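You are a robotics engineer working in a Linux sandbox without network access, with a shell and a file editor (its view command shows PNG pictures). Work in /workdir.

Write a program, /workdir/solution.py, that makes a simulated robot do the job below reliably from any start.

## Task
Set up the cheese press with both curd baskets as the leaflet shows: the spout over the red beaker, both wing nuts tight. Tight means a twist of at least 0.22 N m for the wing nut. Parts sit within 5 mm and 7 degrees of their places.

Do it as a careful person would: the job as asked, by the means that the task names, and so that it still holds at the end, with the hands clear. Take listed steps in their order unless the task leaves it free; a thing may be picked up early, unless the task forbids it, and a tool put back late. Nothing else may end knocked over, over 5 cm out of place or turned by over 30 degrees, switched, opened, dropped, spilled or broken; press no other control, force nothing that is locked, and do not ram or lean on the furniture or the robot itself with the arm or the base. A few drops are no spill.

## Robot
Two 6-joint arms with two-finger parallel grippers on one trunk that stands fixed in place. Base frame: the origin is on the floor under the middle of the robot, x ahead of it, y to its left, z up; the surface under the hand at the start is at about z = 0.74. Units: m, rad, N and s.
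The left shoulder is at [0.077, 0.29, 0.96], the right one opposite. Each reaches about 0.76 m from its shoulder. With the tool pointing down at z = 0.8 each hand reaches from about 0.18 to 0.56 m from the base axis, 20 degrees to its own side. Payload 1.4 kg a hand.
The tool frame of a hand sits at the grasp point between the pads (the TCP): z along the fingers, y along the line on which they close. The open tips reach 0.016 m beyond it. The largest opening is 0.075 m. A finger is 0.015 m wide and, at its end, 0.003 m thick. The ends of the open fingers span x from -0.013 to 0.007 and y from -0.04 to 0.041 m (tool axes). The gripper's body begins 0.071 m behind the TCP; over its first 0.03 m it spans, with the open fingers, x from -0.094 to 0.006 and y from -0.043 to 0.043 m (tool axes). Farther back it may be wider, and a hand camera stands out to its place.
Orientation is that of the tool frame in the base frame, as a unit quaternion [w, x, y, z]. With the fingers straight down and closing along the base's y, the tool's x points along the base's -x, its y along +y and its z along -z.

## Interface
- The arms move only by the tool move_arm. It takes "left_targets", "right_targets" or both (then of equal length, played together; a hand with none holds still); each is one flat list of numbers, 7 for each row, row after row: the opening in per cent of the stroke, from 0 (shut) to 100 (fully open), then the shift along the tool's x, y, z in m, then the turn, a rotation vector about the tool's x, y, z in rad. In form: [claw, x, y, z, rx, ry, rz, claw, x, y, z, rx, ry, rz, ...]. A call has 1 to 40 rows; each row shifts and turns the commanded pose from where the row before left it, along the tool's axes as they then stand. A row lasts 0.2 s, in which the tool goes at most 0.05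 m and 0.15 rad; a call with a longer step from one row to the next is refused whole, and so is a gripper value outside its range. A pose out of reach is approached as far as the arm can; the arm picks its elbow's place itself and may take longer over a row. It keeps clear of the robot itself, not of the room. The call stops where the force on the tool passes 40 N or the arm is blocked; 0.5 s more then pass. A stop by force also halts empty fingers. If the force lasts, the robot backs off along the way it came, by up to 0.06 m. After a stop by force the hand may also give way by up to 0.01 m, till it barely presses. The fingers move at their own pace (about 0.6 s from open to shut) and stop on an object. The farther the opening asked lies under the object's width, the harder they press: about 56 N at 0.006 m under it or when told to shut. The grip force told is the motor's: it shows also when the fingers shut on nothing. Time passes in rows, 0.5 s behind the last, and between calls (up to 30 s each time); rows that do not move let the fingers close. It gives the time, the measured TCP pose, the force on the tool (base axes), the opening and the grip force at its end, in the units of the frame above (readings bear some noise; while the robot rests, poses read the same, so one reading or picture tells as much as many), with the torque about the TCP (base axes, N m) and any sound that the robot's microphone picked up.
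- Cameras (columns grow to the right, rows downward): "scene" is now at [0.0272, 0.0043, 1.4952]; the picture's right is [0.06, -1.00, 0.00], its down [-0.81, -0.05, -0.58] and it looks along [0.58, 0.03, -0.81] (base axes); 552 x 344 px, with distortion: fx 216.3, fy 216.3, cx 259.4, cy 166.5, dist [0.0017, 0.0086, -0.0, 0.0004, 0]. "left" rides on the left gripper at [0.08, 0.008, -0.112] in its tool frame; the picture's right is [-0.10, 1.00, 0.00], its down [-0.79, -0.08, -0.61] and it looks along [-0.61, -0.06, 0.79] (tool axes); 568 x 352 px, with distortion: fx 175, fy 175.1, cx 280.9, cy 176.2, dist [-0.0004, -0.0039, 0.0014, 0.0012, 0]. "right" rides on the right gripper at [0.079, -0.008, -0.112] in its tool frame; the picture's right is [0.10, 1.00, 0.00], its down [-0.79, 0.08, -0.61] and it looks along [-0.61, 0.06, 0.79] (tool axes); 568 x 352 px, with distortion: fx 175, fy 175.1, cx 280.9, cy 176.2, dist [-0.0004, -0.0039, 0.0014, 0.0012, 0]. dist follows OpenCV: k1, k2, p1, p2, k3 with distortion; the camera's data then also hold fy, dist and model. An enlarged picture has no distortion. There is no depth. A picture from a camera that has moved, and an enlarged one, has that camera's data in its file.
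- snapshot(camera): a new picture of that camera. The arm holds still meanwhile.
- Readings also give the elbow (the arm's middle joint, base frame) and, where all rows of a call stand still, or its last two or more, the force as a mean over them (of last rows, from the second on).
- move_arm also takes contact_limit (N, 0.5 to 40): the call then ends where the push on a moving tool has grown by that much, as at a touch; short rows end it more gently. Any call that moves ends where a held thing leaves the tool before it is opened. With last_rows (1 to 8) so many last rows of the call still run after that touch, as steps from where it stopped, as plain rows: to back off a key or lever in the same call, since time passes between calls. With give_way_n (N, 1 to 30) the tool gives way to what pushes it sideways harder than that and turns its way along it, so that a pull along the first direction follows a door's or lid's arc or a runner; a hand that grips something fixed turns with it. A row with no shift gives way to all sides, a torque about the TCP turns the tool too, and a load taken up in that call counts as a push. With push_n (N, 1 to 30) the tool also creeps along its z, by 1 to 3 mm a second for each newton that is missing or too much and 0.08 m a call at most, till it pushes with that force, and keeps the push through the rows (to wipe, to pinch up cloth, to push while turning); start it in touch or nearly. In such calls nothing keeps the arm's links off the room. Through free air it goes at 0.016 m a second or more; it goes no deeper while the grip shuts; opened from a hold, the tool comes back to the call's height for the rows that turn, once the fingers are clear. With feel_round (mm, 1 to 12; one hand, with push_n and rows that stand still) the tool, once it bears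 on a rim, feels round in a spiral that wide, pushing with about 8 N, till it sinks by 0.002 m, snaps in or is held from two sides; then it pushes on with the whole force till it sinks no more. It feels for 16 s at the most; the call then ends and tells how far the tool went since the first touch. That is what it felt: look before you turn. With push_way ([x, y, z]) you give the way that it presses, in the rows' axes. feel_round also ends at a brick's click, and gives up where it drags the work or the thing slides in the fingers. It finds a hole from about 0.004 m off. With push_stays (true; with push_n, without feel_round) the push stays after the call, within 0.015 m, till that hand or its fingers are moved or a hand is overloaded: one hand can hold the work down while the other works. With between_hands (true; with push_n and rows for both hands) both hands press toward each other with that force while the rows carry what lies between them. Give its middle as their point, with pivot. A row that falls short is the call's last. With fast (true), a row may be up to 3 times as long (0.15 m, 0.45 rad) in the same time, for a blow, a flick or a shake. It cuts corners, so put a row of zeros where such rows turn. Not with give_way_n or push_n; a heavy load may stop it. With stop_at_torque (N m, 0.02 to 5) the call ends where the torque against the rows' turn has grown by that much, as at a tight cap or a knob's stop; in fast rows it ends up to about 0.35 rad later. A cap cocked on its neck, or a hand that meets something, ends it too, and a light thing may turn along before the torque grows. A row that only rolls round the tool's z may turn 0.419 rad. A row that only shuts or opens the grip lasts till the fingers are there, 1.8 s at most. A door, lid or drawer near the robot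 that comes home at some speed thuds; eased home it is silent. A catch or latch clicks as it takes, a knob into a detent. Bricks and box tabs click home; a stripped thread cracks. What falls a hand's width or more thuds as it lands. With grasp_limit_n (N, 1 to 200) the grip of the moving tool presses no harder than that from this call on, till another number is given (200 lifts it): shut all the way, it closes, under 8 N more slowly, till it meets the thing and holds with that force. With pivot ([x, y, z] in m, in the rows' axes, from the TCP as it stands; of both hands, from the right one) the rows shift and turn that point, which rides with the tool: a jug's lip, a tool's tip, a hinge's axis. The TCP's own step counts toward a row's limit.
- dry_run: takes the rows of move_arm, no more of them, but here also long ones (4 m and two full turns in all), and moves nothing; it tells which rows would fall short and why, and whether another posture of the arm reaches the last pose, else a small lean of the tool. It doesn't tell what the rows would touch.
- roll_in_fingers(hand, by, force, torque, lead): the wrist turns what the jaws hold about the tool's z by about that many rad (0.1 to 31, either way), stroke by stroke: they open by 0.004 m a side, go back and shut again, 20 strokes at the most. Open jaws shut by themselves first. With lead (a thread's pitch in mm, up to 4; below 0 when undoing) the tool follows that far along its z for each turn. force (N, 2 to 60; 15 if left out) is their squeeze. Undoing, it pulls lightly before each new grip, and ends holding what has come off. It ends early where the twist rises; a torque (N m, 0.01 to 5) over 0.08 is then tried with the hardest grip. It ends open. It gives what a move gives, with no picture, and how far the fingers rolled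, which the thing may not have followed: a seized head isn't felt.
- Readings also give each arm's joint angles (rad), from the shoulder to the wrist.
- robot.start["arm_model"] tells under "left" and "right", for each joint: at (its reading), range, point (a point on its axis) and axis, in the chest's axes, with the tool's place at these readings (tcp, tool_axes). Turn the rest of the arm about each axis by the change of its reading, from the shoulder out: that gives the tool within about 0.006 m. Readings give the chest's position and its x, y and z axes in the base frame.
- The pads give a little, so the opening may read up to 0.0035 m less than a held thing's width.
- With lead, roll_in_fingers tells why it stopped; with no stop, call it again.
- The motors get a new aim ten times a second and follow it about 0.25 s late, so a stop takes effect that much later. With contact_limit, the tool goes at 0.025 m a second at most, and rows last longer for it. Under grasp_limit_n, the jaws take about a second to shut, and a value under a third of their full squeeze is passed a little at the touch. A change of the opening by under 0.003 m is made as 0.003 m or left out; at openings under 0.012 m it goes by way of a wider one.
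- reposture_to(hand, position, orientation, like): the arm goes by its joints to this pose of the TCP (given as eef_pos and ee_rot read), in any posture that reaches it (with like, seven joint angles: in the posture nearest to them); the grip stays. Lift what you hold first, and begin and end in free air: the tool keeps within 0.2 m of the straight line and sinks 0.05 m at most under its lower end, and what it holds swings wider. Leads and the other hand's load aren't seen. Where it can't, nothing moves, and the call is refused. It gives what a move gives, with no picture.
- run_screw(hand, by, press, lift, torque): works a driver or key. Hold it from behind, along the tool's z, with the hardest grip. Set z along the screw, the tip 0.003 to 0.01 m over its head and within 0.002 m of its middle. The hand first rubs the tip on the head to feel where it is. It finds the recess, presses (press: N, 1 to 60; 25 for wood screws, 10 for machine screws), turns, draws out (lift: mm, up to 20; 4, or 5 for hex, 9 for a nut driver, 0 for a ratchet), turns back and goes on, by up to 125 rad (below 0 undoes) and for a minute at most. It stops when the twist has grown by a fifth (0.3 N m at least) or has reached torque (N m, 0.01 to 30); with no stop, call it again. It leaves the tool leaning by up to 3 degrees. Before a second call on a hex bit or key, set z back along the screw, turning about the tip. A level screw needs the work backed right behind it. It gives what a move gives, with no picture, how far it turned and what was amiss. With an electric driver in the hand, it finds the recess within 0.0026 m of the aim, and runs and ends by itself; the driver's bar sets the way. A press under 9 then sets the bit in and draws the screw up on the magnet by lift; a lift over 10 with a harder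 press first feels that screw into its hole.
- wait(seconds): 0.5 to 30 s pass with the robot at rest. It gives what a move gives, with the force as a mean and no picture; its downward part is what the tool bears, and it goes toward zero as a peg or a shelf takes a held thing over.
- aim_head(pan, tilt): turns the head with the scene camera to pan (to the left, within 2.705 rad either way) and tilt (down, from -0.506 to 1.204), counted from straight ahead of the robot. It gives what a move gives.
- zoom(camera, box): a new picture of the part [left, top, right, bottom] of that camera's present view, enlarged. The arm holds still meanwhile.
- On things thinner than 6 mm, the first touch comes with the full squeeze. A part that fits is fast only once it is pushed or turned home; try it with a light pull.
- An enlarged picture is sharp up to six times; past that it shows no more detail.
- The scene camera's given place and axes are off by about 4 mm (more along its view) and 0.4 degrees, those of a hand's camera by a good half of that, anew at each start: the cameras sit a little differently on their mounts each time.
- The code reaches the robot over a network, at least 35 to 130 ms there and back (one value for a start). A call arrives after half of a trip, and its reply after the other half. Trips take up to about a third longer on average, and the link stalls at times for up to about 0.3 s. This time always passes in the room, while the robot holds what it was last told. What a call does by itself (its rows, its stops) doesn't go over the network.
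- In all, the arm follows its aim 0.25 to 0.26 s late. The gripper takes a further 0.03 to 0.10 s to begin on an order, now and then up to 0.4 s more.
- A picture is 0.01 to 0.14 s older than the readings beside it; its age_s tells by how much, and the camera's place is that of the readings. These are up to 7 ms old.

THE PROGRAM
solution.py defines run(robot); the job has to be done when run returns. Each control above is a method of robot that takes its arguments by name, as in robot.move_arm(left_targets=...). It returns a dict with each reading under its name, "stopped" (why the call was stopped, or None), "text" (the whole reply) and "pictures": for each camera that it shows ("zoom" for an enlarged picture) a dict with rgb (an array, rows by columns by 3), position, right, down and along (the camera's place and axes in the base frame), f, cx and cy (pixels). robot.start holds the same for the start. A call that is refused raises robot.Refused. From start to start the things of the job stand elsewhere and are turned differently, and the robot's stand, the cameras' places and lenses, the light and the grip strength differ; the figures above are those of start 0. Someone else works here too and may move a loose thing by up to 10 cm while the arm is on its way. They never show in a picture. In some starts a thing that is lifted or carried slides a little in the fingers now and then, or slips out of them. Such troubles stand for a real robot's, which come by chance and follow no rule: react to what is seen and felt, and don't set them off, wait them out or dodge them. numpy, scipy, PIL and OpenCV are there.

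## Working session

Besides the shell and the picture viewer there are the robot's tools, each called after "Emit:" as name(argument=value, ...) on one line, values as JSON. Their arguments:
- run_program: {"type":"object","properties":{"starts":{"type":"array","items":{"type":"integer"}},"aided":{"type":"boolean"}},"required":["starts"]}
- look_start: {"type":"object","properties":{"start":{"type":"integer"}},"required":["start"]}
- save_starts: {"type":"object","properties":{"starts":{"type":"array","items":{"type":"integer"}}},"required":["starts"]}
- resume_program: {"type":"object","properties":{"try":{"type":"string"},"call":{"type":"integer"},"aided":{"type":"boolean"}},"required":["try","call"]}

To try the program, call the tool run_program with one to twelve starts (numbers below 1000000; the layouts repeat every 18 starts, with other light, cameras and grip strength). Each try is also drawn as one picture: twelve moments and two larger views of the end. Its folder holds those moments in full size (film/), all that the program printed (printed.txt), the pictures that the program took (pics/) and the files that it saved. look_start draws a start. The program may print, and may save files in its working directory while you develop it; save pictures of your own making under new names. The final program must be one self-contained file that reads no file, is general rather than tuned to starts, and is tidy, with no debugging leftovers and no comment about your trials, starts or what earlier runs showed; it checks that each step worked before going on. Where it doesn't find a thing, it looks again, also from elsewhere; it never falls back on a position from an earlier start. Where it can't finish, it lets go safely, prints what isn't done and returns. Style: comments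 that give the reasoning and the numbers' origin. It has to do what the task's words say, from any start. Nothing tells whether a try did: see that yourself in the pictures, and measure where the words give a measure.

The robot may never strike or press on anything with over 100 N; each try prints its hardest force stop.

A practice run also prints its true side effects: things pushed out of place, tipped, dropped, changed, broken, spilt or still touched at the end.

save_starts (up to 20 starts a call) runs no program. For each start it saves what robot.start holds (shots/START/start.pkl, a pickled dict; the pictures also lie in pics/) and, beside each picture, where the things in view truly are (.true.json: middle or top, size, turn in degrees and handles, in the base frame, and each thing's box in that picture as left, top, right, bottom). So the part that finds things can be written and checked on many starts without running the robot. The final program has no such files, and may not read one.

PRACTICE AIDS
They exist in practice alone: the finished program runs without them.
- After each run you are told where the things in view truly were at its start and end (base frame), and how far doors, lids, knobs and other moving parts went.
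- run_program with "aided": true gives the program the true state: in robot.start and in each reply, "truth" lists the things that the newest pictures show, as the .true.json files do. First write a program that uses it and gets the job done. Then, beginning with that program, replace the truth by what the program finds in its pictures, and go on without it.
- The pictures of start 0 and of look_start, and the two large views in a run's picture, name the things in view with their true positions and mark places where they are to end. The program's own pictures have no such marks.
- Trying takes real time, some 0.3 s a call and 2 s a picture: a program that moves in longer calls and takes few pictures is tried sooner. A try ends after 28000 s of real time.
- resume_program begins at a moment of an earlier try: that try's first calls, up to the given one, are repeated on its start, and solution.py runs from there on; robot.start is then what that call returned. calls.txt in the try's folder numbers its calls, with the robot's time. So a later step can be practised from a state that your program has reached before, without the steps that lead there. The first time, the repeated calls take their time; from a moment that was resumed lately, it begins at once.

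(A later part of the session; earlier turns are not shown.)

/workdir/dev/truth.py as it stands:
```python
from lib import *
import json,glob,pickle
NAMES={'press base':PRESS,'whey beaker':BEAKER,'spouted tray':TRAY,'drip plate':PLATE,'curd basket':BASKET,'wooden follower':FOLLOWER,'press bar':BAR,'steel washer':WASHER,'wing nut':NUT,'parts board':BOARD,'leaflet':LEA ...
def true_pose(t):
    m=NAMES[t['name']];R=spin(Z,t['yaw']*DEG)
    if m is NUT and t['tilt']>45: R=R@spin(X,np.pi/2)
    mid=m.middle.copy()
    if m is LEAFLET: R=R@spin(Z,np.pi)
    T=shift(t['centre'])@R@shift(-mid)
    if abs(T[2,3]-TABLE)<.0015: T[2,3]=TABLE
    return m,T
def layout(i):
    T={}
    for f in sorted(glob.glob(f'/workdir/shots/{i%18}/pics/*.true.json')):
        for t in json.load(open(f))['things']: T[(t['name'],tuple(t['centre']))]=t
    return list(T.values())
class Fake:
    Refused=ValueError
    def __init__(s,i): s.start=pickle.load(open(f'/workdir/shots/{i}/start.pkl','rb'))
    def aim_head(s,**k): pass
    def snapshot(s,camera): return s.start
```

```bash
cd /workdir; cat src/s8_swing.py; sed -n 1,300p src/s9_job.py
```

```text
# ---------------------------------------------------------------------------- wing nuts
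# The hand straddles the nut with its closing line level, shuts, and swings clockwise about the rod.
# It holds the nut by the wings' tips, or by the hub with the wings between the fingers.  At any
# other angle the shutting fingers would wedge the nut round, and with a tight nut the whole press.

PITCH = 1.25 * MM   # of an M8 thread
STRADDLE = 58 * MM
NOTCH = 5 * DEG     # a swing is planned in such steps
# The twist (N m) beyond that of free running at which the nut is tight.  It is about twice what
# the task asks, as the motors tell it only roughly; the press turns on the table at about 1.
TIGHT = 0.42


class Swing:
    """One hand's swing about a nut.

    Far from the shoulder the wrist's ranges allow it only if the lean changes on the way.
    """

    def __init__(self, world, arm, nut):
        self.arm, self.nut = arm, nut
        bearing = np.arctan2(*(nut.pose() - arm.foot)[1::-1, 3])
        headings, leans = bearing - np.arange(-30, 31) * NOTCH, np.arange(17) * NOTCH
        tools = self.poses(headings[:, None], leans)
        costs = hand_costs(world, arm, tools, STRADDLE, nut, 0)
        costs[arm.solve(tools)[..., 2] < -0.72] = np.inf    # a swing overshoots at the elbow
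        changes = np.abs(np.subtract.outer(leans, leans)) / NOTCH
        tolls = np.where(changes < 2.5, 0.05 * changes ** 2, np.inf)
        best, paths = (0, []), [(0, [])] * len(leans)
        for row, gains in enumerate(1 - costs / 10):
            offers = np.array([worth for worth, _ in paths]) - tolls
            paths = [(offer.max() + gain, paths[offer.argmax()][1] + [(row, column)])
                     if gain > -np.inf else (0, [])
                     for column, (offer, gain) in enumerate(zip(offers, gains))]
            best = max(best, *paths)
        rows, columns = np.array(best[1] or [(0, 0)]).T
        # From 100 degrees on, two strokes make half a turn, so only the best 110 are used.
        count = min(len(rows), 23)
        window = np.convolve(costs[rows, columns], np.ones(count), 'valid')
        kept = slice(window.argmin(), window.argmin() + count)
        self.start, self.leans = headings[rows[kept][0]], leans[columns[kept]]
        self.span, self.cost = (count - 1) * NOTCH, window.min() / count
        self.swung = self.span / 2

    def poses(self, headings, leans):
        """Tool poses with the fingers' lowest corner 3 mm over the washer, centred on the hub."""
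        beyond = np.interp(leans, np.array([0, 30, 45, 65, 90]) * DEG, [-7.5, -3, 1, 8, 12])
        above = np.interp(leans, np.array([60, 90]) * DEG, [3, 7])
        return (shift(self.nut.pose()[:3, 3]) @ spin(Z, headings)
                @ shift(np.stack([beyond, 0 * beyond, above], -1) * MM)
                @ spin(Y, -leans) @ DOWN @ shift(-TIP_CORNERS[0]))

    def tool(self, swung):
        """The tool's pose (or poses) after it has swung so far."""
        return self.poses(self.start - swung,
                          np.interp(swung, np.arange(len(self.leans)) * NOTCH, self.leans))

    def move(self, end, sink=0):
        swung = np.linspace(self.swung, end, int(abs(end - self.swung) / NOTCH) + 2)[1:]
        self.swung = end
        self.arm.sweep(rise(-sink) @ self.tool(swung), 12 * MM)

    def bite(self):
        """Swings back as far as a hold can be had, and shuts.  Returns the wings' play there.

        The tips hold with the wings -6 to 5 degrees ahead of the closing line.  The hub holds
        from 75 to 102 degrees; under load the wings then fall back to 66, against the fingers.
        """
        ahead = (self.start + np.pi / 2 - heading(self.nut.pose()) + 6 * DEG) % np.pi - 6 * DEG
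        by_tips = ahead < 75 * DEG
        self.move(max(0, ahead - (5 if by_tips else 102) * DEG))
        self.arm.settle(self.tool(self.swung), within=1 * MM)
        self.arm.grip(0, grasp_limit_n=200)
        return 0 if by_tips else ahead - self.swung - 66 * DEG

    def stroke(self, step, sink, twists):
        """Turns the nut on, feeling after each step.  Returns how far, and whether it is tight.

        The hand aims lower by sink, to keep a nut down till its thread has taken.
        twists gathers the readings, most of which are those of free running.  At its stop the
        nut and the wrist together yield a degree for 0.08 N m.
        """
        arm, play = self.arm, self.bite()
        first, width, twist, strained = self.swung, arm.width, 0, 0
        with suppress(Slip):
            if sink:
                self.move(first, sink)
            # The limit on strained steps is for a press that turns before the twist is reached.
            while self.swung < self.span and twist < TIGHT and strained < play + 16 * DEG:
                size = step if twist < TIGHT / 3 else 2 * DEG
                self.move(min(self.span, self.swung + size), sink)
                twist = arm.wrench[5] - np.median(twists)
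                twists.append(arm.wrench[5])
                strained = strained + size if twist > TIGHT / 2 else 0
        tight = abs(arm.width - width) < 3 * MM and (
            twist > TIGHT or twist > 0.7 * TIGHT and strained > play + 16 * DEG)
        turned = self.swung - first
        arm.grip(STRADDLE)
        self.nut.local = self.nut.local @ rise(-PITCH * turned / (2 * np.pi))
        self.move(self.span / 2)
        return turned, tight


# ---------------------------------------------------------------------------- finding the parts

def parked(arm):
    return np.array([1.5 * arm.sign, 0, -0.1, -0.3, 0, 0])


class Surveyor(World):
    """Finds the parts and the arms' errors."""

    def park(self, arm):
        """Swings the arm out to its side, where it hides nothing on the table."""
        if travel_cost(arm.joints, parked(arm)) > 0.03:
            self.travel(arm, parked(arm))

    def unfold(self):
        """Raises both hands straight up, then parks them, before anything has been seen."""
        for arm in self.arms:
            raised = arm.joints - [0, 0.5, 0, 0, 0, 0]
            with suppress(Trouble):     # a planned route then has to do it
                for goal in (raised, np.r_[parked(arm)[0], raised[1:]], parked(arm)):
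                    arm.follow(np.linspace(arm.aim(), goal, 20)[1:], 40 * MM)

    def viewpoints(self, arm, points, distance, room, leans=(-0.3, 0.8), count=600):
        """Random postures in which the arm's camera looks at a point from about that far."""
        bearing = np.arctan2(*(points - arm.foot[:3, 3]).T[1::-1])
        tools = (spin(Z, bearing + RANDOM.normal(0, 0.6, count))
                 @ spin(Y, -RANDOM.uniform(*leans, count)) @ DOWN
                 @ spin(Z, RANDOM.normal(0, 0.6, count)))
        # The point is to lie in the picture's upper half, which the hand does not fill.
        sight = RANDOM.normal([0, -0.3, 1], [0.25, 0.15, 0], (count, 3))
        sight *= (distance * RANDOM.uniform(0.8, 1.25, count) / length(sight))[:, None]
        tools[:, :3, 3] = points - (tools @ arm.camera.local @ shift(sight))[:, :3, 3]
        joints = arm.solve(tools)
        joints = joints[leeway(joints) > 0.08]
        return joints[self.room(arm, joints, arm.opening) > room][:40] if len(joints) else []

    def calibrate(self, arm):
        """Learns the arm's errors by looking at the press from where they show most."""
        def worth(joints):
            effort = 1 + travel_cost(arm.joints, joints)
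            with arm.as_if_at(joints):
                doubt = self.belief.doubt(arm.camera, self.press).diagonal()
                seen = self.outline(arm.camera, self.press)[1]
            return np.sqrt(doubt[:3].sum() + 0.04 * doubt[3:].sum()) * seen ** 2 / effort

        self.park(self.other(arm))
        views = 0
        for _ in range(12):
            choices = self.viewpoints(arm, carry(self.press.pose(), [0, 0, 0.08]), 0.32,
                                      0.049 if views < 2 else 0.035)
            if len(choices):
                self.travel(arm, max(choices, key=worth))
                views += self.sees(arm.camera, self.press)
            if views == 6:
                return
        raise Trouble(f'the {arm.side} hand does not see the press')

    def search(self, camera, zoom):
        """Finds missing things in their order till one fails; returns where that one might be."""
        view = Search(self, camera, zoom)
        for thing in sorted(self.missing, key=lambda thing: list(KINDS).index(thing.model)):
            leads = view.find(thing)
            if thing in self.missing and thing.model is LEAFLET:
                self.missing.remove(thing)      # it stands beyond the parts and is not needed
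            elif thing in self.missing:
                return thing, leads
        return None, []

    def in_sight(self, arm, joints, points, distance):
        """How well the hand's camera would see each point: 1 if from near by and above."""
        with arm.as_if_at(joints):
            eye, pixels = arm.camera.pose()[:3, 3], arm.camera.pixels(points)
            seen = np.all((pixels > 30) & (pixels < arm.camera.size - 30), 1)
            seen[seen] = ~self.hidden(points[seen], eye, arms=[arm])
        away = length(eye - points)
        return seen * np.minimum(1, distance / away) * np.sqrt(abs(eye[2] - points[:, 2]) / away)

    def visit(self, points, distance, weights=1):
        """Takes a hand to where it sees the points best, by their weights; returns its camera."""
        def worth(view):
            # The calibration has few views with the tool leaning toward the shoulder.
            inward = view[1][1:4].sum() > 0.3
            return weights @ self.in_sight(*view, points, distance) * (1 - 0.3 * inward)

        weights = weights * np.ones(len(points))
        targets = RANDOM.choice(points, 600, p=weights / weights.sum())
        views = [(arm, joints) for arm, farther in product(self.arms, (1, 1.5))
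                 for joints in self.viewpoints(arm, targets, farther * distance, 0.03, (-0.7, 1))]
        if not views:
            raise Trouble('neither hand gets a view')
        arm, joints = max(views, key=worth)
        self.park(self.other(arm))
        self.travel(arm, joints)
        return arm.camera

    def seek(self, thing, parent, poses, *doubts):
        """Looks with a hand for a missing thing near each of these poses; True if it is found."""
        points = np.concatenate(carry(poses, thing.model.hull))
        points = points[::len(points) // 500 + 1]
        camera = self.visit(points, 0.17 + length(points - points.mean(0)).max())
        if parent:
            self.look(camera, [parent])
        thing.put(parent, poses[0], np.zeros((6, 6)))
        thing.loosen(thing.doubts(*doubts))
        # More than the usual score is asked for, as the parts have like edges.
        if self.suppose(camera, thing, thing.local @ inverse(poses[0]) @ poses,
                        least=FOUND + 0.15, share=0.2):
            self.regain(thing)
        return thing in self.things

    def make_sure(self, thing):
        """A second look at a thing that a hand has found, from nearer by."""
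        if thing in self.things:
            self.lose(thing)
            self.seek(thing, None, thing.pose()[None], 6, 3, 3, 6)
        return thing in self.things

    def peek(self, thing, leads):
        """Looks for the thing with the hands, first where the scene camera does not see."""
        grid = np.stack(np.meshgrid(np.arange(0.13, 0.75, 0.025), np.arange(-0.6, 0.75, 0.025),
                                    TABLE + 5 * MM), -1).reshape(-1, 3)
        grid = grid[self.clearance(grid[:, None], 0, self.things[1:]) > 0.01]
        chances = 0.02 + self.hidden(grid, self.scene.pose()[:3, 3])
        for _ in range(10):
            weights = chances * (1 + 10 * sum(length(grid - lead) < 0.09 for lead in leads))
            camera = self.visit(grid, 0.3, weights)
            chances *= 1 - 0.9 * (self.in_sight(camera.arm, camera.arm.joints, grid, 0.3) > 0.6)
            missed = list(self.missing)
            leads = leads + self.search(camera, 2)[1][:1]
            for found in missed:
                self.make_sure(found)
            if thing in self.things:
                return
        raise Trouble(f'a {thing.model.name} is not found')

    def landings(self, thing):
        """Poses in which a part may rest on others, if it fell from where it was last.

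        At each place it takes the tilt that brings its middle lowest.
        """
        model, last, cell = thing.model, thing.pose(), 4 * MM
        across, levels = np.arange(-50, 51) * cell, TABLE + np.arange(0, 0.21, 3 * MM)
        floor = last[:3, 3] * [1, 1, 0] + np.stack(np.meshgrid(across, across, 0, indexing='ij'), -1)
        tops = np.max([level * (self.clearance(floor + [0, 0, level], 0, self.things[1:]) < cell / 2)
                       for level in levels], 0).clip(TABLE)
        tilts = np.array([(0, 0, 0, a, b, 0) for a, b in product(range(-28, 29, 4), repeat=2)]) * DEG
        turns = nudge(tilts) @ spin(Z, heading(last))
        points, poses = carry(turns, np.concatenate([model.solid, model.hull])), []
        for place in np.array(list(product(range(-4, 5), repeat=2))) * 0.018:
            if length(place) < 0.075:
                i, j = np.moveaxis(np.rint((points[..., :2] + place) / cell).astype(int) + 50, -1, 0)
                heights = (tops[i, j] - points[..., 2]).max(1)
                best = np.argmin(heights + turns[:, 2, :3] @ model.middle)
                poses.append(shift([*last[:2, 3] + place, heights[best]]) @ turns[best])
        return np.array(poses)

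    def trace(self, thing):
        """Looks round where a large part was last, as it may lie askew or on another."""
        poses = self.landings(thing)
        for _ in range(2):
            if self.seek(thing, None, poses, 8, 4, 5, 15) and self.make_sure(thing):
                return True
        return False

    def survey(self, fallen=None):
        while self.missing:
            for arm in self.arms:
                self.park(arm)
            thing, leads = self.search(self.scene, 3)
            if thing and not (thing is fallen and not KINDS[thing.model].small and self.trace(thing)):
                self.peek(thing, leads)


# ---------------------------------------------------------------------------- carrying

CAUTIONS = (1, 0.6, 0.3, 0)     # if no grasp has the usual room, one with less has to do
# A part that lies deep in the fingers is let go this far short, as the fingertips land first.
SHORT = (3 * MM, 10 * MM)


class Seat:
    """Where a kind of part is to go: a pose on the base, which is the press or the table.

    The part has a close fit from entry (mm) above it, and is let go at drop above it.  It rests
    on the part in another seat, and inside that can only be play off its middle.  rods are those
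    that it goes down on.
    """

    def __init__(self, model, base, place, entry=3, on=None, play=None, drop=0, rods=(), burden=0,
                 **freedom):
        self.model, self.base, self.place, self.on, self.play = model, base, place, on, play
        self.entry, self.drop, self.rods, self.burden = entry * MM, drop * MM, rods, burden
        self.freedom = dict(freedom, hover=max(entry - drop + 18, 30) * MM)
        self.part = None
        # What it rests on leaves a follower or the plate no play; a rod centres its part anyway.
        self.slack = (8 if rods else 3.5 if play and play < 1 else 2.3) * MM

    def guides(self):
        return [guide for guide in (self.on and self.on.part, self.base) if guide]

    def pose(self):
        place = self.place.copy()
        if self.play:
            off = (inverse(self.base.pose()) @ self.on.part.pose())[:2, 3]
            place[:2, 3] = off * max(0, 1 - self.play * MM / (length(off) + 1e-9))
        return self.base.pose() @ place

    def station(self, world, thing, caution):
        station = Station(world, thing, rise(self.drop) @ self.pose(), self.burden,
                          caution=caution, **self.freedom)
        station.seat = self
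        return station

    def arrival(self, world, arm):
        """The turn with which the held part best arrives, as it has come to lie in the fingers."""
        pinch, grasp = arm.way.pinch, arm.way.roll @ inverse(arm.held.local)
        for short, caution in product(SHORT, CAUTIONS):
            cost, tool = best_tools(world, arm, arm.held, rise(self.drop + short) @ self.pose(),
                                    pinch.turns @ grasp, pinch.opening, caution=caution,
                                    **self.freedom)
            if cost[0] < np.inf:
                return tool[0] @ inverse(grasp)
        raise Trouble(f'the {self.model.name} has slid too far in the fingers')

    def holds(self, thing):
        """Whether the part sits here, well within the task's 5 mm and 7 degrees."""
        off = inverse(self.base.pose() @ self.place) @ thing.pose()
        askew = abs(heading(off)) if self.model is TRAY else 0
        if self.model is NUT:   # it goes on down its thread
            off[2, 3] = max(off[2, 3], 0)
        return (length(off[:2, 3]) < self.slack and abs(off[2, 3]) < 3 * MM
                and max(tilt(off), askew) < 5 * DEG)


# Aims (mm) for a part that catches: along the camera's sight, where it judges worst, and across.
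RETRIES = [(0, 0), (1.2, 0), (-1.2, 0), (0, 0), (2.4, 0), (-2.4, 0), (0, 1.2), (0, -1.2)]
# In the hand's pictures, a washer or a nut that is on its rod seems 0.6 mm nearer than the rod.
ROD_RETRIES = [(-0.6 - along, across) for along, across in RETRIES]


class Porter(Surveyor):
    """Takes parts from place to place."""

    def spots(self, thing, count):
        """Seats on free table, between the thing and the places where parts have stood.

        A nut is let go up to 25 degrees off upright, as it rights itself from 45.  It may also
        lie, but then it rolls onto one wing, which makes for a poor hold.
        """
        model, others = thing.model, [other for other in self.things if other is not thing]
        corners = self.ground[RANDOM.integers(len(self.ground), size=(20 * count, 4))]
        corners[:, 0] = here = thing.pose()[:3, 3]
        places = np.einsum('ni,nij->nj', RANDOM.dirichlet([2, 1, 1, 1], len(corners)), corners)
        poses = spin(Z, RANDOM.uniform(-np.pi, np.pi, len(places)))
        if model is NUT:
            poses[::3] = poses[::3] @ spin(X, np.pi / 2)
        poses[:, :3, 3] = places * [1, 1, 0]
        poses = rise(TABLE - carry(poses, model.hull)[..., 2].min(1)) @ poses
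        shares = np.linspace(0, 1, 4)[:, None, None]
        points = (model.middle + shares * (model.hull - model.middle)).reshape(-1, 3)
        free = self.clearance(carry(poses, points), 0, others) > 0.025
        return [Seat(model, self.table, rise(-TABLE) @ pose,
                     burden=5 * length(pose[:3, 3] - here) + 4 * tilt(pose),
                     tips=(0, -13, 13, -25, 25) if model is NUT and tilt(pose) < 1 else (0,))
                for pose in poses[free][:count]]

    def station(self, thing, caution=1):
        """Where the thing is now, with no more than this caution."""
        for caution in CAUTIONS[CAUTIONS.index(caution):]:
            station = Station(self, thing, thing.level(), caution=caution)
            if station.least() < np.inf:
                break
        return station

    def plan(self, parts, seat, ghosts=()):
        """Which of the parts to take, how, and whither: to the seat, or first to a spot.

        With ghosts it goes to a spot, from which it can go on when they have become real.
        A nut that lies is better stood up first, for a deeper grasp at any lean; one that has
        rolled is held too poorly to go far.
        """
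        for caution, count in zip((1, *CAUTIONS), (0, 40, 80, 120, 200)):
            choices = []
            for thing in parts:
                start = self.station(thing, caution)
                with self.imagining(ghosts):
                    *spots, end = [place.station(self, thing, caution)
                                   for place in (*self.spots(thing, count), seat)]
                toll = np.inf if ghosts or abs(thing.roll()) > 8 * DEG else 6 * thing.lies()
                choices.append((*next_station(start, spots, end, toll), thing, start))
            cost, station, thing, start = min(choices, key=lambda choice: choice[0])
            if cost < (np.inf if count else 2.5 * HAND_OVER):
                return thing, Carry(start, station), station.seat
        self.suspect = thing    # it may not be quite where it is thought to be
        raise Trouble(f'neither arm can bring the {seat.model.name} to its place')

    def move(self, thing, way, seat):
        self.suspect = thing
        self.pick_up(thing, way)
        self.set_down(way.arm, seat)
```

```bash
cd /workdir; sed -n 301,670p src/s9_job.py
```

```text
    def pick_up(self, thing, way):
        arm, name = way.arm, thing.model.name

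        def tool(height):
            return aloft(thing.level() @ way.tool, height)

        self.park(self.other(arm))
        arm.opening = way.pinch.opening
        self.travel(arm, tool(HOVER))
        arm.way = way
        for height in (HOVER, 0.022):
            arm.settle(tool(height), within=2 * MM)
            if not self.confirms(arm, thing):
                raise Trouble(f'the {name} is not where it was')
        arm.settle(tool(0.018), within=1 * MM)
        floor = -5 * MM if way.pinch.scrapes or thing.lies() else 0
        if arm.lower(tool(floor), stride=5 * MM) + floor > 3 * MM:
            raise Trouble(f'the fingers met something on their way round the {name}')
        arm.grip(0, grasp_limit_n=way.pinch.force)
        if not way.pinch.fits(arm.width):
            raise Trouble(f'the fingers missed the {name}')
        thing.put(arm, thing.pose(), thing.doubts(1.5, 1.5, 3, 3))
        way.roll = spin(Z, thing.roll())
        arm.held = thing
        arm.glide(aloft(arm.pose(), HOVER))
        self.look(arm.camera, [thing])

    def watch(self, arm, seat, cameras):
        """Looks at the held part together with what it has to fit."""
        thing, guides = arm.held, seat.guides()
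        thing.loosen(thing.doubts(0.3, 0.3, 0.5, 0.3))
        for guide in guides:    # the press creeps when it is touched
            guide.loosen(guide.doubts(0.2, 0.05, 0.05, 0.1))
        tips = [carry(self.press.pose(), [x * MM, 0, (ROD_TOP + 8) * MM]) for x in seat.rods]
        views = [tip + 0.03 * np.r_[np.eye(3), -np.eye(3)] for tip in tips] or [np.concatenate(
            [carry(pose, thing.model.hull) for pose in (thing.pose(), seat.pose())])]
        if seat.rods and self.scene in cameras:
            self.look(self.scene, [self.press])
        seen = np.array([[(score or 0) > FOUND for score in self.look(camera, [thing] + guides, view)]
                         for camera in cameras for view in views]).any(0)
        if not seen[0]:
            raise Trouble(f'the {thing.model.name} is not seen in the hand')
        return seen[1:].any()

    def set_down(self, arm, seat):
        """Lines the held part up over its seat, lowers it, and lets go once it is seen there."""
        thing, turn = arm.held, seat.arrival(self, arm)

        def tool(height, aside=(0, 0)):
            return shift([*aside, height]) @ seat.pose() @ turn @ arm.way.roll @ inverse(thing.local)

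        self.travel(arm, tool(seat.entry + 0.022))
        if seat.base is self.table:     # nothing has to fit here, so it only feels for the top
            arm.settle(tool(0.014), thing.local[:3, 3], within=2 * MM)
            if arm.lower(tool(-0.01), thing.local[:3, 3]) > 0.02:
                raise Trouble('that spot on the table is not free')
            return self.let_go(arm, seat, turn)
        arm.settle(tool(seat.entry + 0.02), thing.local[:3, 3], within=1.5 * MM)
        if not self.watch(arm, seat, [arm.camera, self.scene]):
            raise Trouble('the press is not where it was')
        for along, across in ROD_RETRIES if len(seat.rods) == 1 else RETRIES:
            arm.settle(tool(seat.entry + 0.008), thing.local[:3, 3], within=1 * MM)
            self.watch(arm, seat, [arm.camera, self.scene])
            sight = thing.pose()[:3, 3] - arm.camera.pose()[:3, 3]
            aside = spin(Z, np.arctan2(sight[1], sight[0]))[:2, :2] @ [along * MM, across * MM]
            point = thing.local[:3, 3]
            arm.settle(tool(seat.entry + 0.004, aside), point, within=0.5 * MM)
            if seat.entry > 0.01 and arm.lower(tool(seat.entry - 5 * MM, aside), point,
                                               stride=1.5 * MM if seat.rods else 3 * MM) > 1 * MM:
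                continue
            with suppress(Slip):    # a nut stays behind where it meets the thread
                arm.lower(tool(seat.drop or -3 * MM), point, guided=bool(seat.rods))
            self.watch(arm, seat, [arm.camera])
            off = inverse(seat.pose() @ turn) @ thing.pose()
            if thing.pose()[2, 3] < seat.pose()[2, 3] + seat.drop + 3 * MM and (
                    length(off[:2, 3]) < max(4 * MM, seat.slack)):
                return self.let_go(arm, seat, turn)
        raise Trouble(f'the {thing.model.name} does not go into its place')

    def let_go(self, arm, seat, turn):
        thing = arm.held
        with suppress(Slip):
            arm.glide(rise(1 * MM) @ arm.pose())
        pose = thing.pose()
        arm.grip(arm.way.pinch.opening)
        arm.held = None
        if thing.lies():
            pose = rise(seat.pose()[2, 3] - pose[2, 3]) @ pose
        else:
            pose = upright(seat.pose() @ turn if seat.rods else pose, seat.pose()[2, 3])
        doubt = thing.rests(2, 3) if seat.base is self.table else thing.doubts(1.5, 1.5, 1.5, 2)
        if seat.rods:   # it is on the rods within its holes' play, wherever it has pushed them
            doubt = thing.doubts(0.4, 1, 1, 0.25 if thing.model is BAR else 4)
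            self.press.loosen(self.press.rests(1, 0.5))
        thing.put(seat.base, pose, doubt)
        arm.glide(rise(HOVER) @ arm.pose())
        arm.way = None
        if not any([self.sees(camera, thing) for camera in (arm.camera, self.scene)]):
            raise Trouble(f'the {thing.model.name} is not seen where it was let go')

    def put_away(self, arm):
        """Sets the held part down on the table, with the grasp that it has."""
        thing, way = arm.held, arm.way
        spots = self.spots(thing, 200)
        tools = np.array([spot.pose() for spot in spots]) @ way.roll @ inverse(thing.local)
        costs = hand_costs(self, arm, rise(SHORT[-1]) @ tools, way.pinch.opening, thing, HOVER)
        self.set_down(arm, spots[np.argmin(costs + [spot.burden for spot in spots])])

    def clear_hands(self):
        """Gets both hands empty and parked, from wherever a trouble has left them."""
        for arm in self.arms:
            if arm.held and not (arm.way.pinch.fits(arm.width) and self.sees(arm.camera, arm.held)):
                arm.held.put(None, arm.held.pose(), np.zeros((6, 6)))
                self.lose(arm.held)
                arm.held = None
            if arm.way:
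                with suppress(Trouble):
                    if not arm.held:
                        arm.grip(arm.way.pinch.opening)
                    arm.glide(aloft(arm.pose(), HOVER))
            if arm.held:
                self.put_away(arm)
            arm.way = None
        for arm in self.arms:
            self.park(arm)

    def recover(self):
        """Checks on everything that is in view, and searches for what is not where it was."""
        self.clear_hands()
        for thing in self.things[1:]:
            if thing is self.suspect and thing.parent is not self.press:
                self.lose(thing)
            elif (thing is self.suspect or thing.parent is not self.press) and (
                    self.outline(self.scene, thing)[1] > 0.5 and thing.model is not LEAFLET
                    and not self.sees(self.scene, thing)):
                self.lose(thing)
        thing = self.suspect
        for seat in self.seats:     # a part that was lost near its seat may well sit in it
            if (thing in self.missing and seat.model is thing.model and seat.part in (None, thing)
                    and (not seat.on or seat.on.part)
                    and length((thing.pose() - seat.pose())[:3, 3]) < 0.09):
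                last, turns = thing.pose(), np.arange(6 if thing.model is NUT else 1) * np.pi / 6
                if not self.seek(thing, self.press, seat.pose() @ spin(Z, turns), 2, 4, 4, 10):
                    thing.put(None, last, np.zeros((6, 6)))
        self.survey(thing)


# ---------------------------------------------------------------------------- the job

REACH = 0.55    # farther from both shoulders than this, a hand cannot swing round a rod
PULL = 0.035    # the press is drawn nearer by this much at most, well within the task's 5 cm


class Job(Porter):

    def __init__(self, robot):
        super().__init__(robot)
        self.press, self.ground = self.missing[0], None
        self.suspect = None     # the part last handled
        self.twists = [0.12]    # what the motors read while a nut runs free
        self.ghosts = [Thing(self.belief, model, np.eye(4)) for model in (PRESS, STACK)]
        self.seats = []

        def seat(model, x, y, z, entry, **options):
            self.seats.append(Seat(model, self.press, shift([x * MM, y * MM, z * MM]), entry,
                                   **options))
            return self.seats[-1]

        # The leaflet's order.  The heights add up from the parts' sizes.
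        seat(BEAKER, 0, RING_Y, PLINTH, 3)
        below = seat(TRAY, 0, 0, PEDESTAL, 7)
        for model, z, entry, play in ((BASKET, 62, 14, 3), (FOLLOWER, 90, 24, 0.5),
                                      (PLATE, 115, 7, 0.3), (BASKET, 126, 14, 3),
                                      (FOLLOWER, 154, 24, 0.5)):
            below = seat(model, 0, 0, z, entry, on=below, play=play)
        self.bar = seat(BAR, 0, 0, 186, 37, rods=(-ROD_X, ROD_X))
        for x in (-ROD_X, ROD_X):   # the fingers reach below a washer, so it slides the last bit
            seat(WASHER, x, 0, 204, 19, on=self.bar, drop=7, rods=[x], tips=(0, -10, 10, -20, 20))
        # A rod's top 11 mm have no thread.
        self.nuts = [seat(NUT, x, 0, 212, 11, on=self.bar, rods=[x], spins=range(0, 180, 15))
                     for x in (-ROD_X, ROD_X)]
        self.undone = [f'the {seat.model.name} is not in place' for seat in self.seats]
        self.undone.append('the wing nuts are not tight')

    def insist(self, step, *arguments):
        """Does a step; after a trouble it sorts things out and begins that step anew."""
        for self.troubles in range(10):
            try:
                if self.troubles:
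                    self.recover()
                return step(*arguments)
            except Trouble as trouble:
                print(f'Trouble: {trouble}.')
        raise Trouble('ten tries have failed')

    def work(self):
        self.unfold()
        self.insist(self.get_ready)
        # The far nut comes first, as the hand passes close over the near rod to turn it.
        self.nuts.sort(key=lambda seat: -seat.pose()[0, 3])
        for seat in self.seats[:-2]:
            for nut in self.all(NUT):
                self.insist(self.make_way, nut)
            if seat is self.bar:
                self.insist(self.draw_near, self.press.pose()[:3, 3].copy())
            self.insist(self.fill, seat)
            self.undone.pop(0)
        # Each nut is run down before the next is tightened, so that the bar comes down level.
        self.insist(self.screw, self.nuts[0], False)
        self.undone.pop(0)
        self.insist(self.screw, self.nuts[1], True)
        self.undone.pop(0)
        for seat in 3 * self.nuts:
            if self.insist(self.screw, seat, True) < 60 * DEG:
                break
        self.undone.pop(0)
        self.inspect()

    def inspect(self):
        """A last look at the beaker and the spout; the stack itself is clamped by now."""
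        self.clear_hands()
        for seat in self.seats[:2]:
            seat.part.loosen(seat.part.rests(1, 1))
            score, seat.slack = self.look(self.scene, [seat.part])[0], 5 * MM
            if score is not None and score < FOUND or not seat.holds(seat.part):
                self.undone.append(f'the {seat.model.name} is not seen in its place')

    def get_ready(self):
        self.look(self.scene, [self.table])
        self.search(self.scene, 3)
        if self.press in self.missing:
            raise Trouble('the press is not found')
        for arm in self.arms:
            self.calibrate(arm)
        self.survey()
        self.ground = np.array([thing.pose()[:3, 3] for thing in self.things
                                if thing.model not in (CHASSIS, LEAFLET)])

    def fill(self, seat):
        """Brings a part to the seat, by way of the table where one grasp will not do."""
        taken = [other.part for other in self.seats if other is not seat]
        for _ in range(5):
            parts = [part for part in self.all(seat.model) if part not in taken]
            there = [part for part in parts if part.parent is self.press]
            if there and seat.holds(there[0]):
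                seat.part = there[0]
                return
            if there:   # each new grasp may shift what is below, so less is asked of the next try
                seat.slack = max(seat.slack, min(seat.slack + 1.2 * MM, 4.7 * MM))
            # The part last handled goes first, as it may have fallen onto another.
            last = [part for part in parts if part is self.suspect]
            self.move(*self.plan(there or last or parts, seat))
        raise Trouble(f'the {seat.model.name} does not stay in its place')

    def pull(self):
        """The arm that is to draw the press nearer, and the shift: none if both rods are near."""
        ways = [min([(arm, (arm.foot - seat.pose())[:3, 3] * [1, 1, 0]) for arm in self.arms],
                    key=lambda way: length(way[1])) for seat in self.nuts]
        arm, way = max(ways, key=lambda way: length(way[1]))
        return arm, way / length(way) * PULL * (length(way) > REACH)

    def make_way(self, nut):
        """Sets a nut aside if the finished stack would shut it in."""
        for ghost in self.ghosts:
            ghost.local = shift(self.pull()[1]) @ self.press.pose()
        with self.imagining(self.ghosts):
            shut_in = Station(self, nut, nut.level()).least() > 2 * HAND_OVER
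        if shut_in and self.station(nut).least() < np.inf:
            self.move(*self.plan([nut], self.nuts[0], self.ghosts))

    def draw_near(self, origin):
        """Pulls the press nearer by a rod, held so low that it slides and does not tip."""
        arm, pull = self.pull()
        if not pull.any() or length(self.press.pose()[:3, 3] - origin) > PULL / 4:
            return
        grips = shift([(x * MM, 0, z * MM) for x in (-ROD_X, ROD_X) for z in (75, 90, 105)])
        tools = (self.press.pose() @ grips[:, None, None]
                 @ spin(Z, np.arange(0, 360, 10) * DEG)[:, None]
                 @ spin(Y, np.array([-60, -67, -74]) * DEG) @ DOWN @ rise(-5 * MM)).reshape(-1, 4, 4)
        costs = sum(hand_costs(self, arm, poses, 0.03, ignore, 0) for poses, ignore in (
            (tools, None), (tools @ rise(-0.04), None), (shift(pull) @ tools, self.press)))
        if costs.min() == np.inf:
            return
        grip = inverse(self.press.pose()) @ tools[costs.argmin()]
        self.park(self.other(arm))
        arm.opening = 0.03
        self.travel(arm, self.press.pose() @ grip @ rise(-0.04))
        if not self.sees(arm.camera, self.press):
            raise Trouble('the press is not where it was')
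        arm.settle(self.press.pose() @ grip, within=1 * MM)
        start = arm.pose()
        try:
            arm.grip(0, grasp_limit_n=200)
            # The soft arm stretches by a few centimetres before the press follows.
            for share in np.arange(0.15, 2.5, 0.15):
                arm.glide(shift(share * pull) @ start, 3 * MM)
                if (arm.pose() - start)[:3, 3] @ pull > 0.9 * PULL ** 2:
                    break
        finally:
            moved = shift((arm.pose() - start)[:3, 3])
            arm.glide(moved @ start)
            arm.grip(0.03)
            arm.glide(moved @ start @ rise(-0.04))
        # It has turned about the rod by some degrees as it trailed.
        rod = shift([np.sign(grip[0, 3]) * ROD_X * MM, 0, 0])
        poses = moved @ self.press.pose() @ rod @ spin(Z, np.arange(-12, 13, 4) * DEG) @ inverse(rod)
        self.press.loosen(self.press.rests(4, 2))
        if not (self.suppose(self.scene, self.press, poses) and self.sees(arm.camera, self.press)):
            raise Trouble('the press is not seen after the pull')

    def screw(self, seat, tight):
        """Sets a nut on and turns it down to its washer, or till it is tight; returns how far."""
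        self.fill(seat)
        nut, bar = seat.part, self.bar.part
        self.suspect = nut
        swing = max((Swing(self, arm, nut) for arm in self.arms),
                    key=lambda swing: swing.span - swing.cost / 2)
        arm, total, fast = swing.arm, 0, False
        if swing.span < 90 * DEG:
            raise Trouble('neither hand can swing round the wing nut')

        def height():
            """Finds the wings; returns how far the nut is above its washer.

            Under one nut alone the bar gives way and tilts, so a level bar's height counts too.
            """
            nut.loosen(np.diag(sigmas(0.1, 0.3, 0.1, 10) ** 2))
            bar.loosen(bar.doubts(0.2, 0.15, 0.1, 0.1))
            self.press.loosen(self.press.rests(0.5, 0.3))
            turns = nut.local @ spin(Z, np.arange(6) * np.pi / 6)
            if not self.suppose(arm.camera, nut, turns, [bar, self.press]):
                raise Trouble('the wing nut is not seen on its rod')
            over_bar = inverse(np.array([bar.local, self.bar.place])) @ nut.local
            return over_bar[:, 2, 3].min() - BAR.height - WASHER.height

        self.park(self.other(arm))
        arm.opening = STRADDLE
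        self.travel(arm, swing.tool(swing.swung) @ rise(-0.03))
        height()
        try:
            arm.settle(swing.tool(swing.swung), within=1.5 * MM)
            for _ in range(70):     # 7 mm of thread are 35 of the shortest strokes
                above = height()
                if fast and above < 2.5 * MM or not tight and above < 0.5 * MM:
                    return total
                # The stop comes about a millimetre after the washer is touched.
                step = 6 if above < 1 * MM else 25 if above < 2.5 * MM else 180
                turned, fast = swing.stroke(step * DEG, 5 * MM * (above > 5 * MM), self.twists)
                total += turned
            raise Trouble('the wing nut does not come down')
        finally:
            arm.grip(STRADDLE)
            arm.glide(swing.tool(swing.swung) @ rise(-0.03))


def run(robot):
    job = Job(robot)
    try:
        job.work()
    except (Trouble, robot.Refused) as trouble:
        print(f'Given up: {trouble}.')
    for _ in range(3):
        with suppress(Trouble, robot.Refused):
            job.clear_hands()
    print('Not done: ' + '; '.join(job.undone) + '.' if job.undone else 'The press is set up.')
```

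```bash
cd /workdir; cat dev/hooks.py; cat tools/stub_full.py tools/build.sh; cat dev/t47.py
```

```text
"""Development harness: call counting, logging of fits, checkpoints."""
from truth import *
import lib,time,os,functools,traceback
class Proxy:
    def __init__(s,robot): s._r=robot;s.n=0;s.start=robot.start;s.Refused=robot.Refused;s.last=robot.start;s.clock=robot.start['clock'];s.truth=[]
    def __getattr__(s,k):
        if k.startswith('_'): raise AttributeError(k)
        f=getattr(s._r,k)
        def g(**kw):
            r=f(**kw);s.n+=1;s.last=r;s.clock=r.get('clock',s.clock)
            if 'left_eef_pos' in r: s.reading=r
            if r.get('truth'): s.truth=r['truth']
            if r.get('stopped'): say('STOPPED',r['stopped'])
            if 'out of reach' in r.get('text',''): say('STOPPED',[l for l in r['text'].splitlines() if 'out of reach' in l])
            for line in r.get('text','').splitlines():
                if any(w in line.lower() for w in('sound','heard','thud','click','crack')): say('SOUND',line)
            return r
        return g
    def __getstate__(s): return {'n':s.n}
    def __setstate__(s,d): s.__dict__.update(d)
G={'log':open('log.txt','a') if 'runs' in os.getcwd() else None,'t0':time.time(),'k':0,'fits':[]}
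def say(*a): print(f"[{G['robot'].n:4d} {G['robot'].clock:5.0f}s {time.time()-G['t0']:4.0f}]",*a,file=G['log'],flush=True)
def mm(v): return np.round(np.asarray(v)*1e3,1)
def md(g): return f'{mm(g[:3])} {np.degrees(g[3:]).round(1)}'
def overlay(pic,fits):
    im=pic.rgb.copy()
    for f in fits:
        for T,c in((f.expected,(255,0,255)),(f.pose,(0,255,0))):
            for u in pic.project(carry(T,f.points))[::1 if c[1] else 3]: cv2.circle(im,tuple((u*16).astype(int)),12,c,-1,cv2.LINE_AA,4)
    return im
_fit=World.fit
def fit(self,pic,thing,*jolt):
    f=_fit(self,pic,thing,*jolt)
    if G.get('quiet') or G.get('many') and not(f and f.score>.5): return f
    if not hasattr(pic,'k'): G['k']=pic.k=G['robot'].n;pic.fits=[]
    if f is None: say('  fit',pic.camera.name,thing.model.name,'not in view');return f
    if jolt and pic.fits and f.score<pic.fits[-1].score+.06: return f
    g=gap(f.expected,f.pose);pic.fits.append(f);R=thing.pose()[:3,:3]
    say(f'  {"JOLT" if jolt else "fit"} {pic.camera.name} {thing.model.name} n={len(f.points)} sc={f.score:.2f} d={md(np.r_[R@g[:3],R@g[3:]])} chi={np.sqrt(g@f.prior@g):.1f} sig={mm(np.sqrt(f.doubt.diagonal()[:3]))}')
    os.makedirs('fits',exist_ok=True);cv2.imwrite(f'fits/{pic.k:04d}.jpg',overlay(pic,pic.fits)[...,::-1],[cv2.IMWRITE_JPEG_QUALITY,80])
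    return f
World.fit=fit
_suppose=World.suppose
def suppose(s,cam,th,poses,*a,**k):
    G['many']=len(poses)>3
    try: return _suppose(s,cam,th,poses,*a,**k)
    finally: G['many']=False
World.suppose=suppose
_find=Search.find
def find(self,thing):
    G['quiet']=True
    try: r=_find(self,thing)
    finally: G['quiet']=False
    say('find',self.camera.name,thing.model.name,'MISSING '+str(np.round(r,3).tolist()) if thing in self.world.missing else f'{thing.pose()[:3,3].round(3)} tilt {np.degrees(tilt(thing.pose())):.0f} {off_truth(thing)}');return r
Search.find=find
def off_truth(th):
    m=th.model;ts=[t for t in G['robot'].truth if NAMES.get(t['name']) is m]
    if not ts: return ''
    c=carry(th.pose(),m.middle);t=min(ts,key=lambda t:length(c-t['centre']))
    return f"| est-true {mm(c-t['centre'])} true {t['centre']} tilt {t['tilt']} yaw {t['yaw']}"
def wrap(cls,name,fmt):
    f=getattr(cls,name)
    @functools.wraps(f)
    def g(self,*a,**k):
        r=f(self,*a,**k);say(name,fmt(self,r,*a,**k));return r
    setattr(cls,name,g)
wrap(Arm,'settle',lambda s,r,tool,point=PAD,**k:f'{s.side} miss {mm(s.miss(tool,point))} {np.degrees(length(gap(s.pose(),tool)[3:])):.2f}')
wrap(Arm,'lower',lambda s,r,tool,point=PAD,**k:f'{s.side} above {mm(r)} miss {mm(s.miss(tool,point))} F {G["robot"].last[s.side+"_force"]}')
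if os.environ.get('STEER'): wrap(Arm,'steer',lambda s,r,tool,point,onward=0,free=0:f'      miss {mm(s.miss(rise(onward)@tool,point))} rot {np.degrees(gap(s.pose(),tool)[3:]).round(2)} lead {mm(s.lead[:3])}')
wrap(Arm,'grip',lambda s,r,o,**k:f'{s.side} {mm(o)} -> {mm(s.width)} {s.squeeze}N')
wrap(World,'travel',lambda s,r,arm,goal:f'{arm.side} to {arm.pose()[:3,3].round(3)} q {arm.joints.round(2)}')
def calib(job):
    for a in job.arms: say(a.side,'dq',np.degrees(a.offset).round(1),'sag',mm(a.sag),'foot',mm(a.foot_error),'cam',md(gap(a.camera.mount,a.camera.local)))
def compare(job,only=None):
    G['robot'].snapshot(camera='scene')
    for t in G['robot'].last.get('truth',[]):
        m=NAMES[t['name']]
        if only is not None and m is not only.model or not job.all(m): continue
        th=min(job.all(m),key=lambda th:length(carry(th.pose(),m.middle)-t['centre']))
        if only in(None,th): say('  truth',m.name,'est-true',mm(carry(th.pose(),m.middle)-t['centre']),'true',t['centre'],'tilt',t['tilt'],'est',np.degrees(tilt(th.pose())).round(1),'yaw',t['yaw'])
def checkpoint(job,name):
    pickle.dump(job,open(f'{name}.pkl','wb'));say('CHECKPOINT',name,'call',job.robot.n)
for _cls in (Model,Pinch):
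    def _red(self): 
        for k,v in vars(lib).items():
            if v is self: return (_get,(k,))
        for m,ps in PINCHES.items():
            if self in ps: return (_pinch,(m,ps.index(self)))
    _cls.__reduce__=_red
def _get(k): return getattr(lib,k)
def _pinch(m,i): return PINCHES[m][i]
def begin(robot):
    G['robot']=Proxy(robot);return G['robot']
def resume(robot,path):
    job=pickle.load(open(path,'rb'));n=job.robot.n;job.robot.__init__(robot);job.robot.n=n;G['robot']=job.robot
    for a in job.arms: a.offset,a.sag,a.foot_error,a.play=np.split(a.errors,[6,11,14])
    return job
def which(robot): return int(os.getcwd().split('start')[-1].split('_')[0])

def truths(job,names=('wing nut',)):
    r=G['robot'].snapshot(camera='scene')
    for t in r.get('truth',[]):
        if t['name'] in names: say('  TRUTH',{k:v for k,v in t.items() if k not in('box','size','name')})
def shot(job,name,arm,point,r=.04):
    ims=[]
    for cam in (arm.camera,job.scene):
        px=cam.pixels(point+r*np.r_[np.eye(3),-np.eye(3)]);ims.append(cv2.resize(cam.enlarge(px.min(0),px.max(0)).rgb,(568,352)))
    cv2.imwrite(f'shot_{name}.jpg',np.vstack(ims)[...,::-1])
def state(arm,tag=''):
    r=G['robot'].reading;T=arm.pose();A=arm.links(arm.aim())[-1];g=gap(T,A);R=T[:3,:3]
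    say(tag,'pad',mm(carry(T,PAD)),'lag',md(np.r_[R@g[:3],R@g[3:]]),'F',r[arm.side+'_force'],'M',r[arm.side+'_moment'],'w',mm(arm.width),'held',mm(arm.held.pose()[:3,3]) if arm.held else '')

def before(cls,name,fmt):
    f=getattr(cls,name)
    @functools.wraps(f)
    def g(self,*a,**k):
        say('>>',name,fmt(self,*a,**k))
        try: return f(self,*a,**k)
        except Trouble as t:
            if not hasattr(t,'told'): t.told=1;say('!! TROUBLE',t,'@',' < '.join(f'{x.name}:{x.lineno}' for x in traceback.extract_tb(t.__traceback__)[::-1] if x.name!='g'))
            raise
    setattr(cls,name,g)
def lean(T): return f'{np.degrees(np.arcsin(-T[2,0])):.0f}'
before(Porter,'move',lambda s,th,c,to:f"{th.model.name} {th.pose()[:3,3].round(3)} {c.arm.side} pinch {PINCHES[th.model].index(c.pinch)} cost {c.cost:.1f} lean {lean(th.level()@c.tool)} tilt {np.degrees(tilt(th.pose())):.0f} roll {np.degrees(np.arcsin(th.pose()[2,0])):.0f} to {to.base.model.name} {to.pose()[:3,3].round(3)} tilt {np.degrees(tilt(to.pose())):.0f}")
for _n in('recover','clear_hands','survey','trace'): before(Porter,_n,lambda s,*a:'')
before(Porter,'put_away',lambda s,a:a.side)
before(Porter,'peek',lambda s,t,l:t.model.name)
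before(Porter,'lose',lambda s,t:t.model.name)
wrap(Porter,'seek',lambda s,r,t,p,poses,*a:f'{t.model.name} {len(poses)} poses {r} tilt {np.degrees(tilt(t.pose())):.0f} {off_truth(t)}')
wrap(Seat,'arrival',lambda s,r,w,a:f'lean {lean(s.pose()@r@a.way.roll@inverse(a.held.local))} slid {md(gap(a.way.tool,a.way.roll@inverse(a.held.local)))}')
_move=Porter.move
def move(s,th,c,to):
    _move(s,th,c,to);say('== moved',th.model.name,'off seat',md(gap(to.base.pose()@to.place,th.pose())),off_truth(th))
Porter.move=move
wrap(Surveyor,'calibrate',lambda s,r,a:f"{a.side} dq {np.degrees(a.offset).round(1)} foot {mm(a.foot_error)} {off_truth(s.press)}")
wrap(Swing,'stroke',lambda s,r,step,sink,tw:f'turned {r[0]/DEG:.0f} tight {r[1]} span {s.span/DEG:.0f} last {np.round(tw[-6:],2)} {off_truth(s.nut)}')
wrap(Swing,'bite',lambda s,r:f'at {s.swung/DEG:.0f} play {r/DEG:.0f} width {mm(s.arm.width)}')
def _stepper(name):
    f=getattr(Job,name)
    @functools.wraps(f)
    def g(self,*a):
        if G['log'] and not any(x.held or x.way for x in self.arms) and not G.get('depth'): checkpoint(self,f'cp{self.robot.n:04d}')
        G['depth']=G.get('depth',0)+1
        try: return f(self,*a)
        finally: G['depth']-=1
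    setattr(Job,name,g);before(Job,name,lambda s,*a:' '.join(x.model.name if hasattr(x,'model') else str(x) for x in a))
for _n in('get_ready','fill','draw_near','screw'): _stepper(_n)
def full(robot,path=None):
    """The whole program, or its rest from a checkpoint."""
    try:
        if path:
            job=resume(robot,path);job.unfold=lambda:0
            if job.ground is not None: job.get_ready=lambda:0
            Job.__getstate__=lambda s:{k:v for k,v in vars(s).items() if k not in('unfold','get_ready')}
            job.undone=['x']*13;lib.Job=lambda r:setattr(lib,'Job',Job) or job;lib.run(job.robot)
        else: lib.run(begin(robot))
    except Enough as e: say('ENOUGH',e);print('ENOUGH',e)
    except BaseException: say(traceback.format_exc());raise
    import resource;u=resource.getrusage(resource.RUSAGE_SELF);say('END cpu',round(u.ru_utime+u.ru_stime),'MB',u.ru_maxrss//1024)

_let_go=Porter.let_go
def let_go(s,arm,seat,turn):
    if seat.rods:
        th=arm.held;off=(th.pose()-seat.pose())[:3,3];v=(th.pose()-arm.camera.pose())[:3,3];a=np.arctan2(v[1],v[0])
        say('ONROD',th.model.name,'along,across,z',mm(spin(Z,-a)[:3,:3]@off),'elev %.0f'%np.degrees(np.arcsin(-v[2]/length(v))),'tilt %.1f'%np.degrees(tilt(th.pose())))
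    return _let_go(s,arm,seat,turn)
Porter.let_go=let_go
class Enough(BaseException): pass
_recover=Porter.recover
def recover(s):
    G['troubles']=G.get('troubles',0)+1
    if G['troubles']>G.get('most',14): raise Enough('too many troubles')
    return _recover(s)
Porter.recover=recover
_send=Arm.send
def send(s,*a,**k):
    if G.get('robot') and time.time()-G['t0']>G.get('minutes',130)*60: raise Enough('out of real time')
    return _send(s,*a,**k)
Arm.send=send
def fast():
    """Only two strokes a nut."""
    G['minutes']=55;_stroke=Swing.stroke
    def stroke(s,*a):
        r=_stroke(s,*a);s.count=getattr(s,'count',0)+1
        if s.count==2: raise StopIteration
        return r
    Swing.stroke=stroke;_screw=Job.screw
    def screw(s,seat,tight):
        if getattr(seat,'done',0): return 0
        try: _screw(s,seat,tight)
        except StopIteration: seat.done=1
        return 0
    Job.screw=screw
import sys;sys.path.insert(0,'/workdir/dev')
from hooks import full
def run(robot):
    full(robot)
#!/bin/sh
# concatenates the sources into solution.py
cd /workdir && python - <<'P'
import glob,re
t='\n\n\n'.join(open(f).read().strip('\n') for f in sorted(glob.glob('src/s*.py')))+'\n'
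t=re.sub(r'\n{4,}','\n\n\n',t)
open('solution.py','w').write(t);compile(t,'solution.py','exec')
print(len(t.splitlines()),'lines; long:',[i+1 for i,l in enumerate(t.splitlines()) if len(l)>100])
P
from data import *
import sys,time
def panoramas(run):
    d=f'/workdir/runs/{run}/pics/';fs=sorted(glob.glob(d+'*_zoom.json'),key=lambda f:int(f.split('/')[-1].split('_')[0]));out=[];cur=[]
    J=[json.load(open(f)) for f in fs];key=[(round(j['cx']/500-.55),round(j['cy']/320-.55)) if j['position'][2]>1.4 else None for j in J]
    out=[fs[i:i+9] for i in range(len(fs)) if key[i:i+9]==[(a,b) for a in(1,0,-1) for b in(1,0,-1)]]
    return out
def replay(run,k):
    r=RunReplay(run);r.tiles=[]
    for f in panoramas(run)[k]:
        j=json.load(open(f));r.tiles.append((cv2.imread(f[:-4]+'png')[...,::-1].copy(),j['f'],np.array([j['cx'],j['cy']])))
    w=Job(r)
    for a,q in zip(w.arms,r.d['joints']): a.joints=q
    return r,w
if __name__=='__main__':
  _t=Search.trial
  def trial(s,th,pic,pose):
    r=_t(s,th,pic,pose)
    if r[3]: s.trials.append((r[0],r[1],r[3].score,s.camera.pose()@r[3].pose))
    return r
  Search.trial=trial
  for a in sys.argv[1:]:
    run,k=a.split(':');r,w=replay(run,int(k));s=Search(w,w.scene,3);s.trials=[]
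    for th in list(w.missing)[:-2]: s.find(th)
    out=[]
    for th in w.missing[-2:]:
        s.trials=[];t0=time.time();left=s.find(th);b=max(s.trials,key=lambda t:t[0],default=None)
        out.append(('MISS%d '%len(left) if th in w.missing else 'ok ')+(f'{b[0]:.2f} sc {b[2]:.2f} at {b[3][:3,3].round(3)} tilt {np.degrees(tilt(b[3])):.0f} n={len(s.trials)}' if b else '')+f' {time.time()-t0:.0f}s')
    print(a,[t.model.name[:4] for t in w.missing],*out,sep=' | ',flush=True)
    cv2.imwrite(f'/tmp/tint{run[-2:]}.png',np.vstack([s.picture.rgb[...,::-1],PALETTE[s.tints[1]]]))
```

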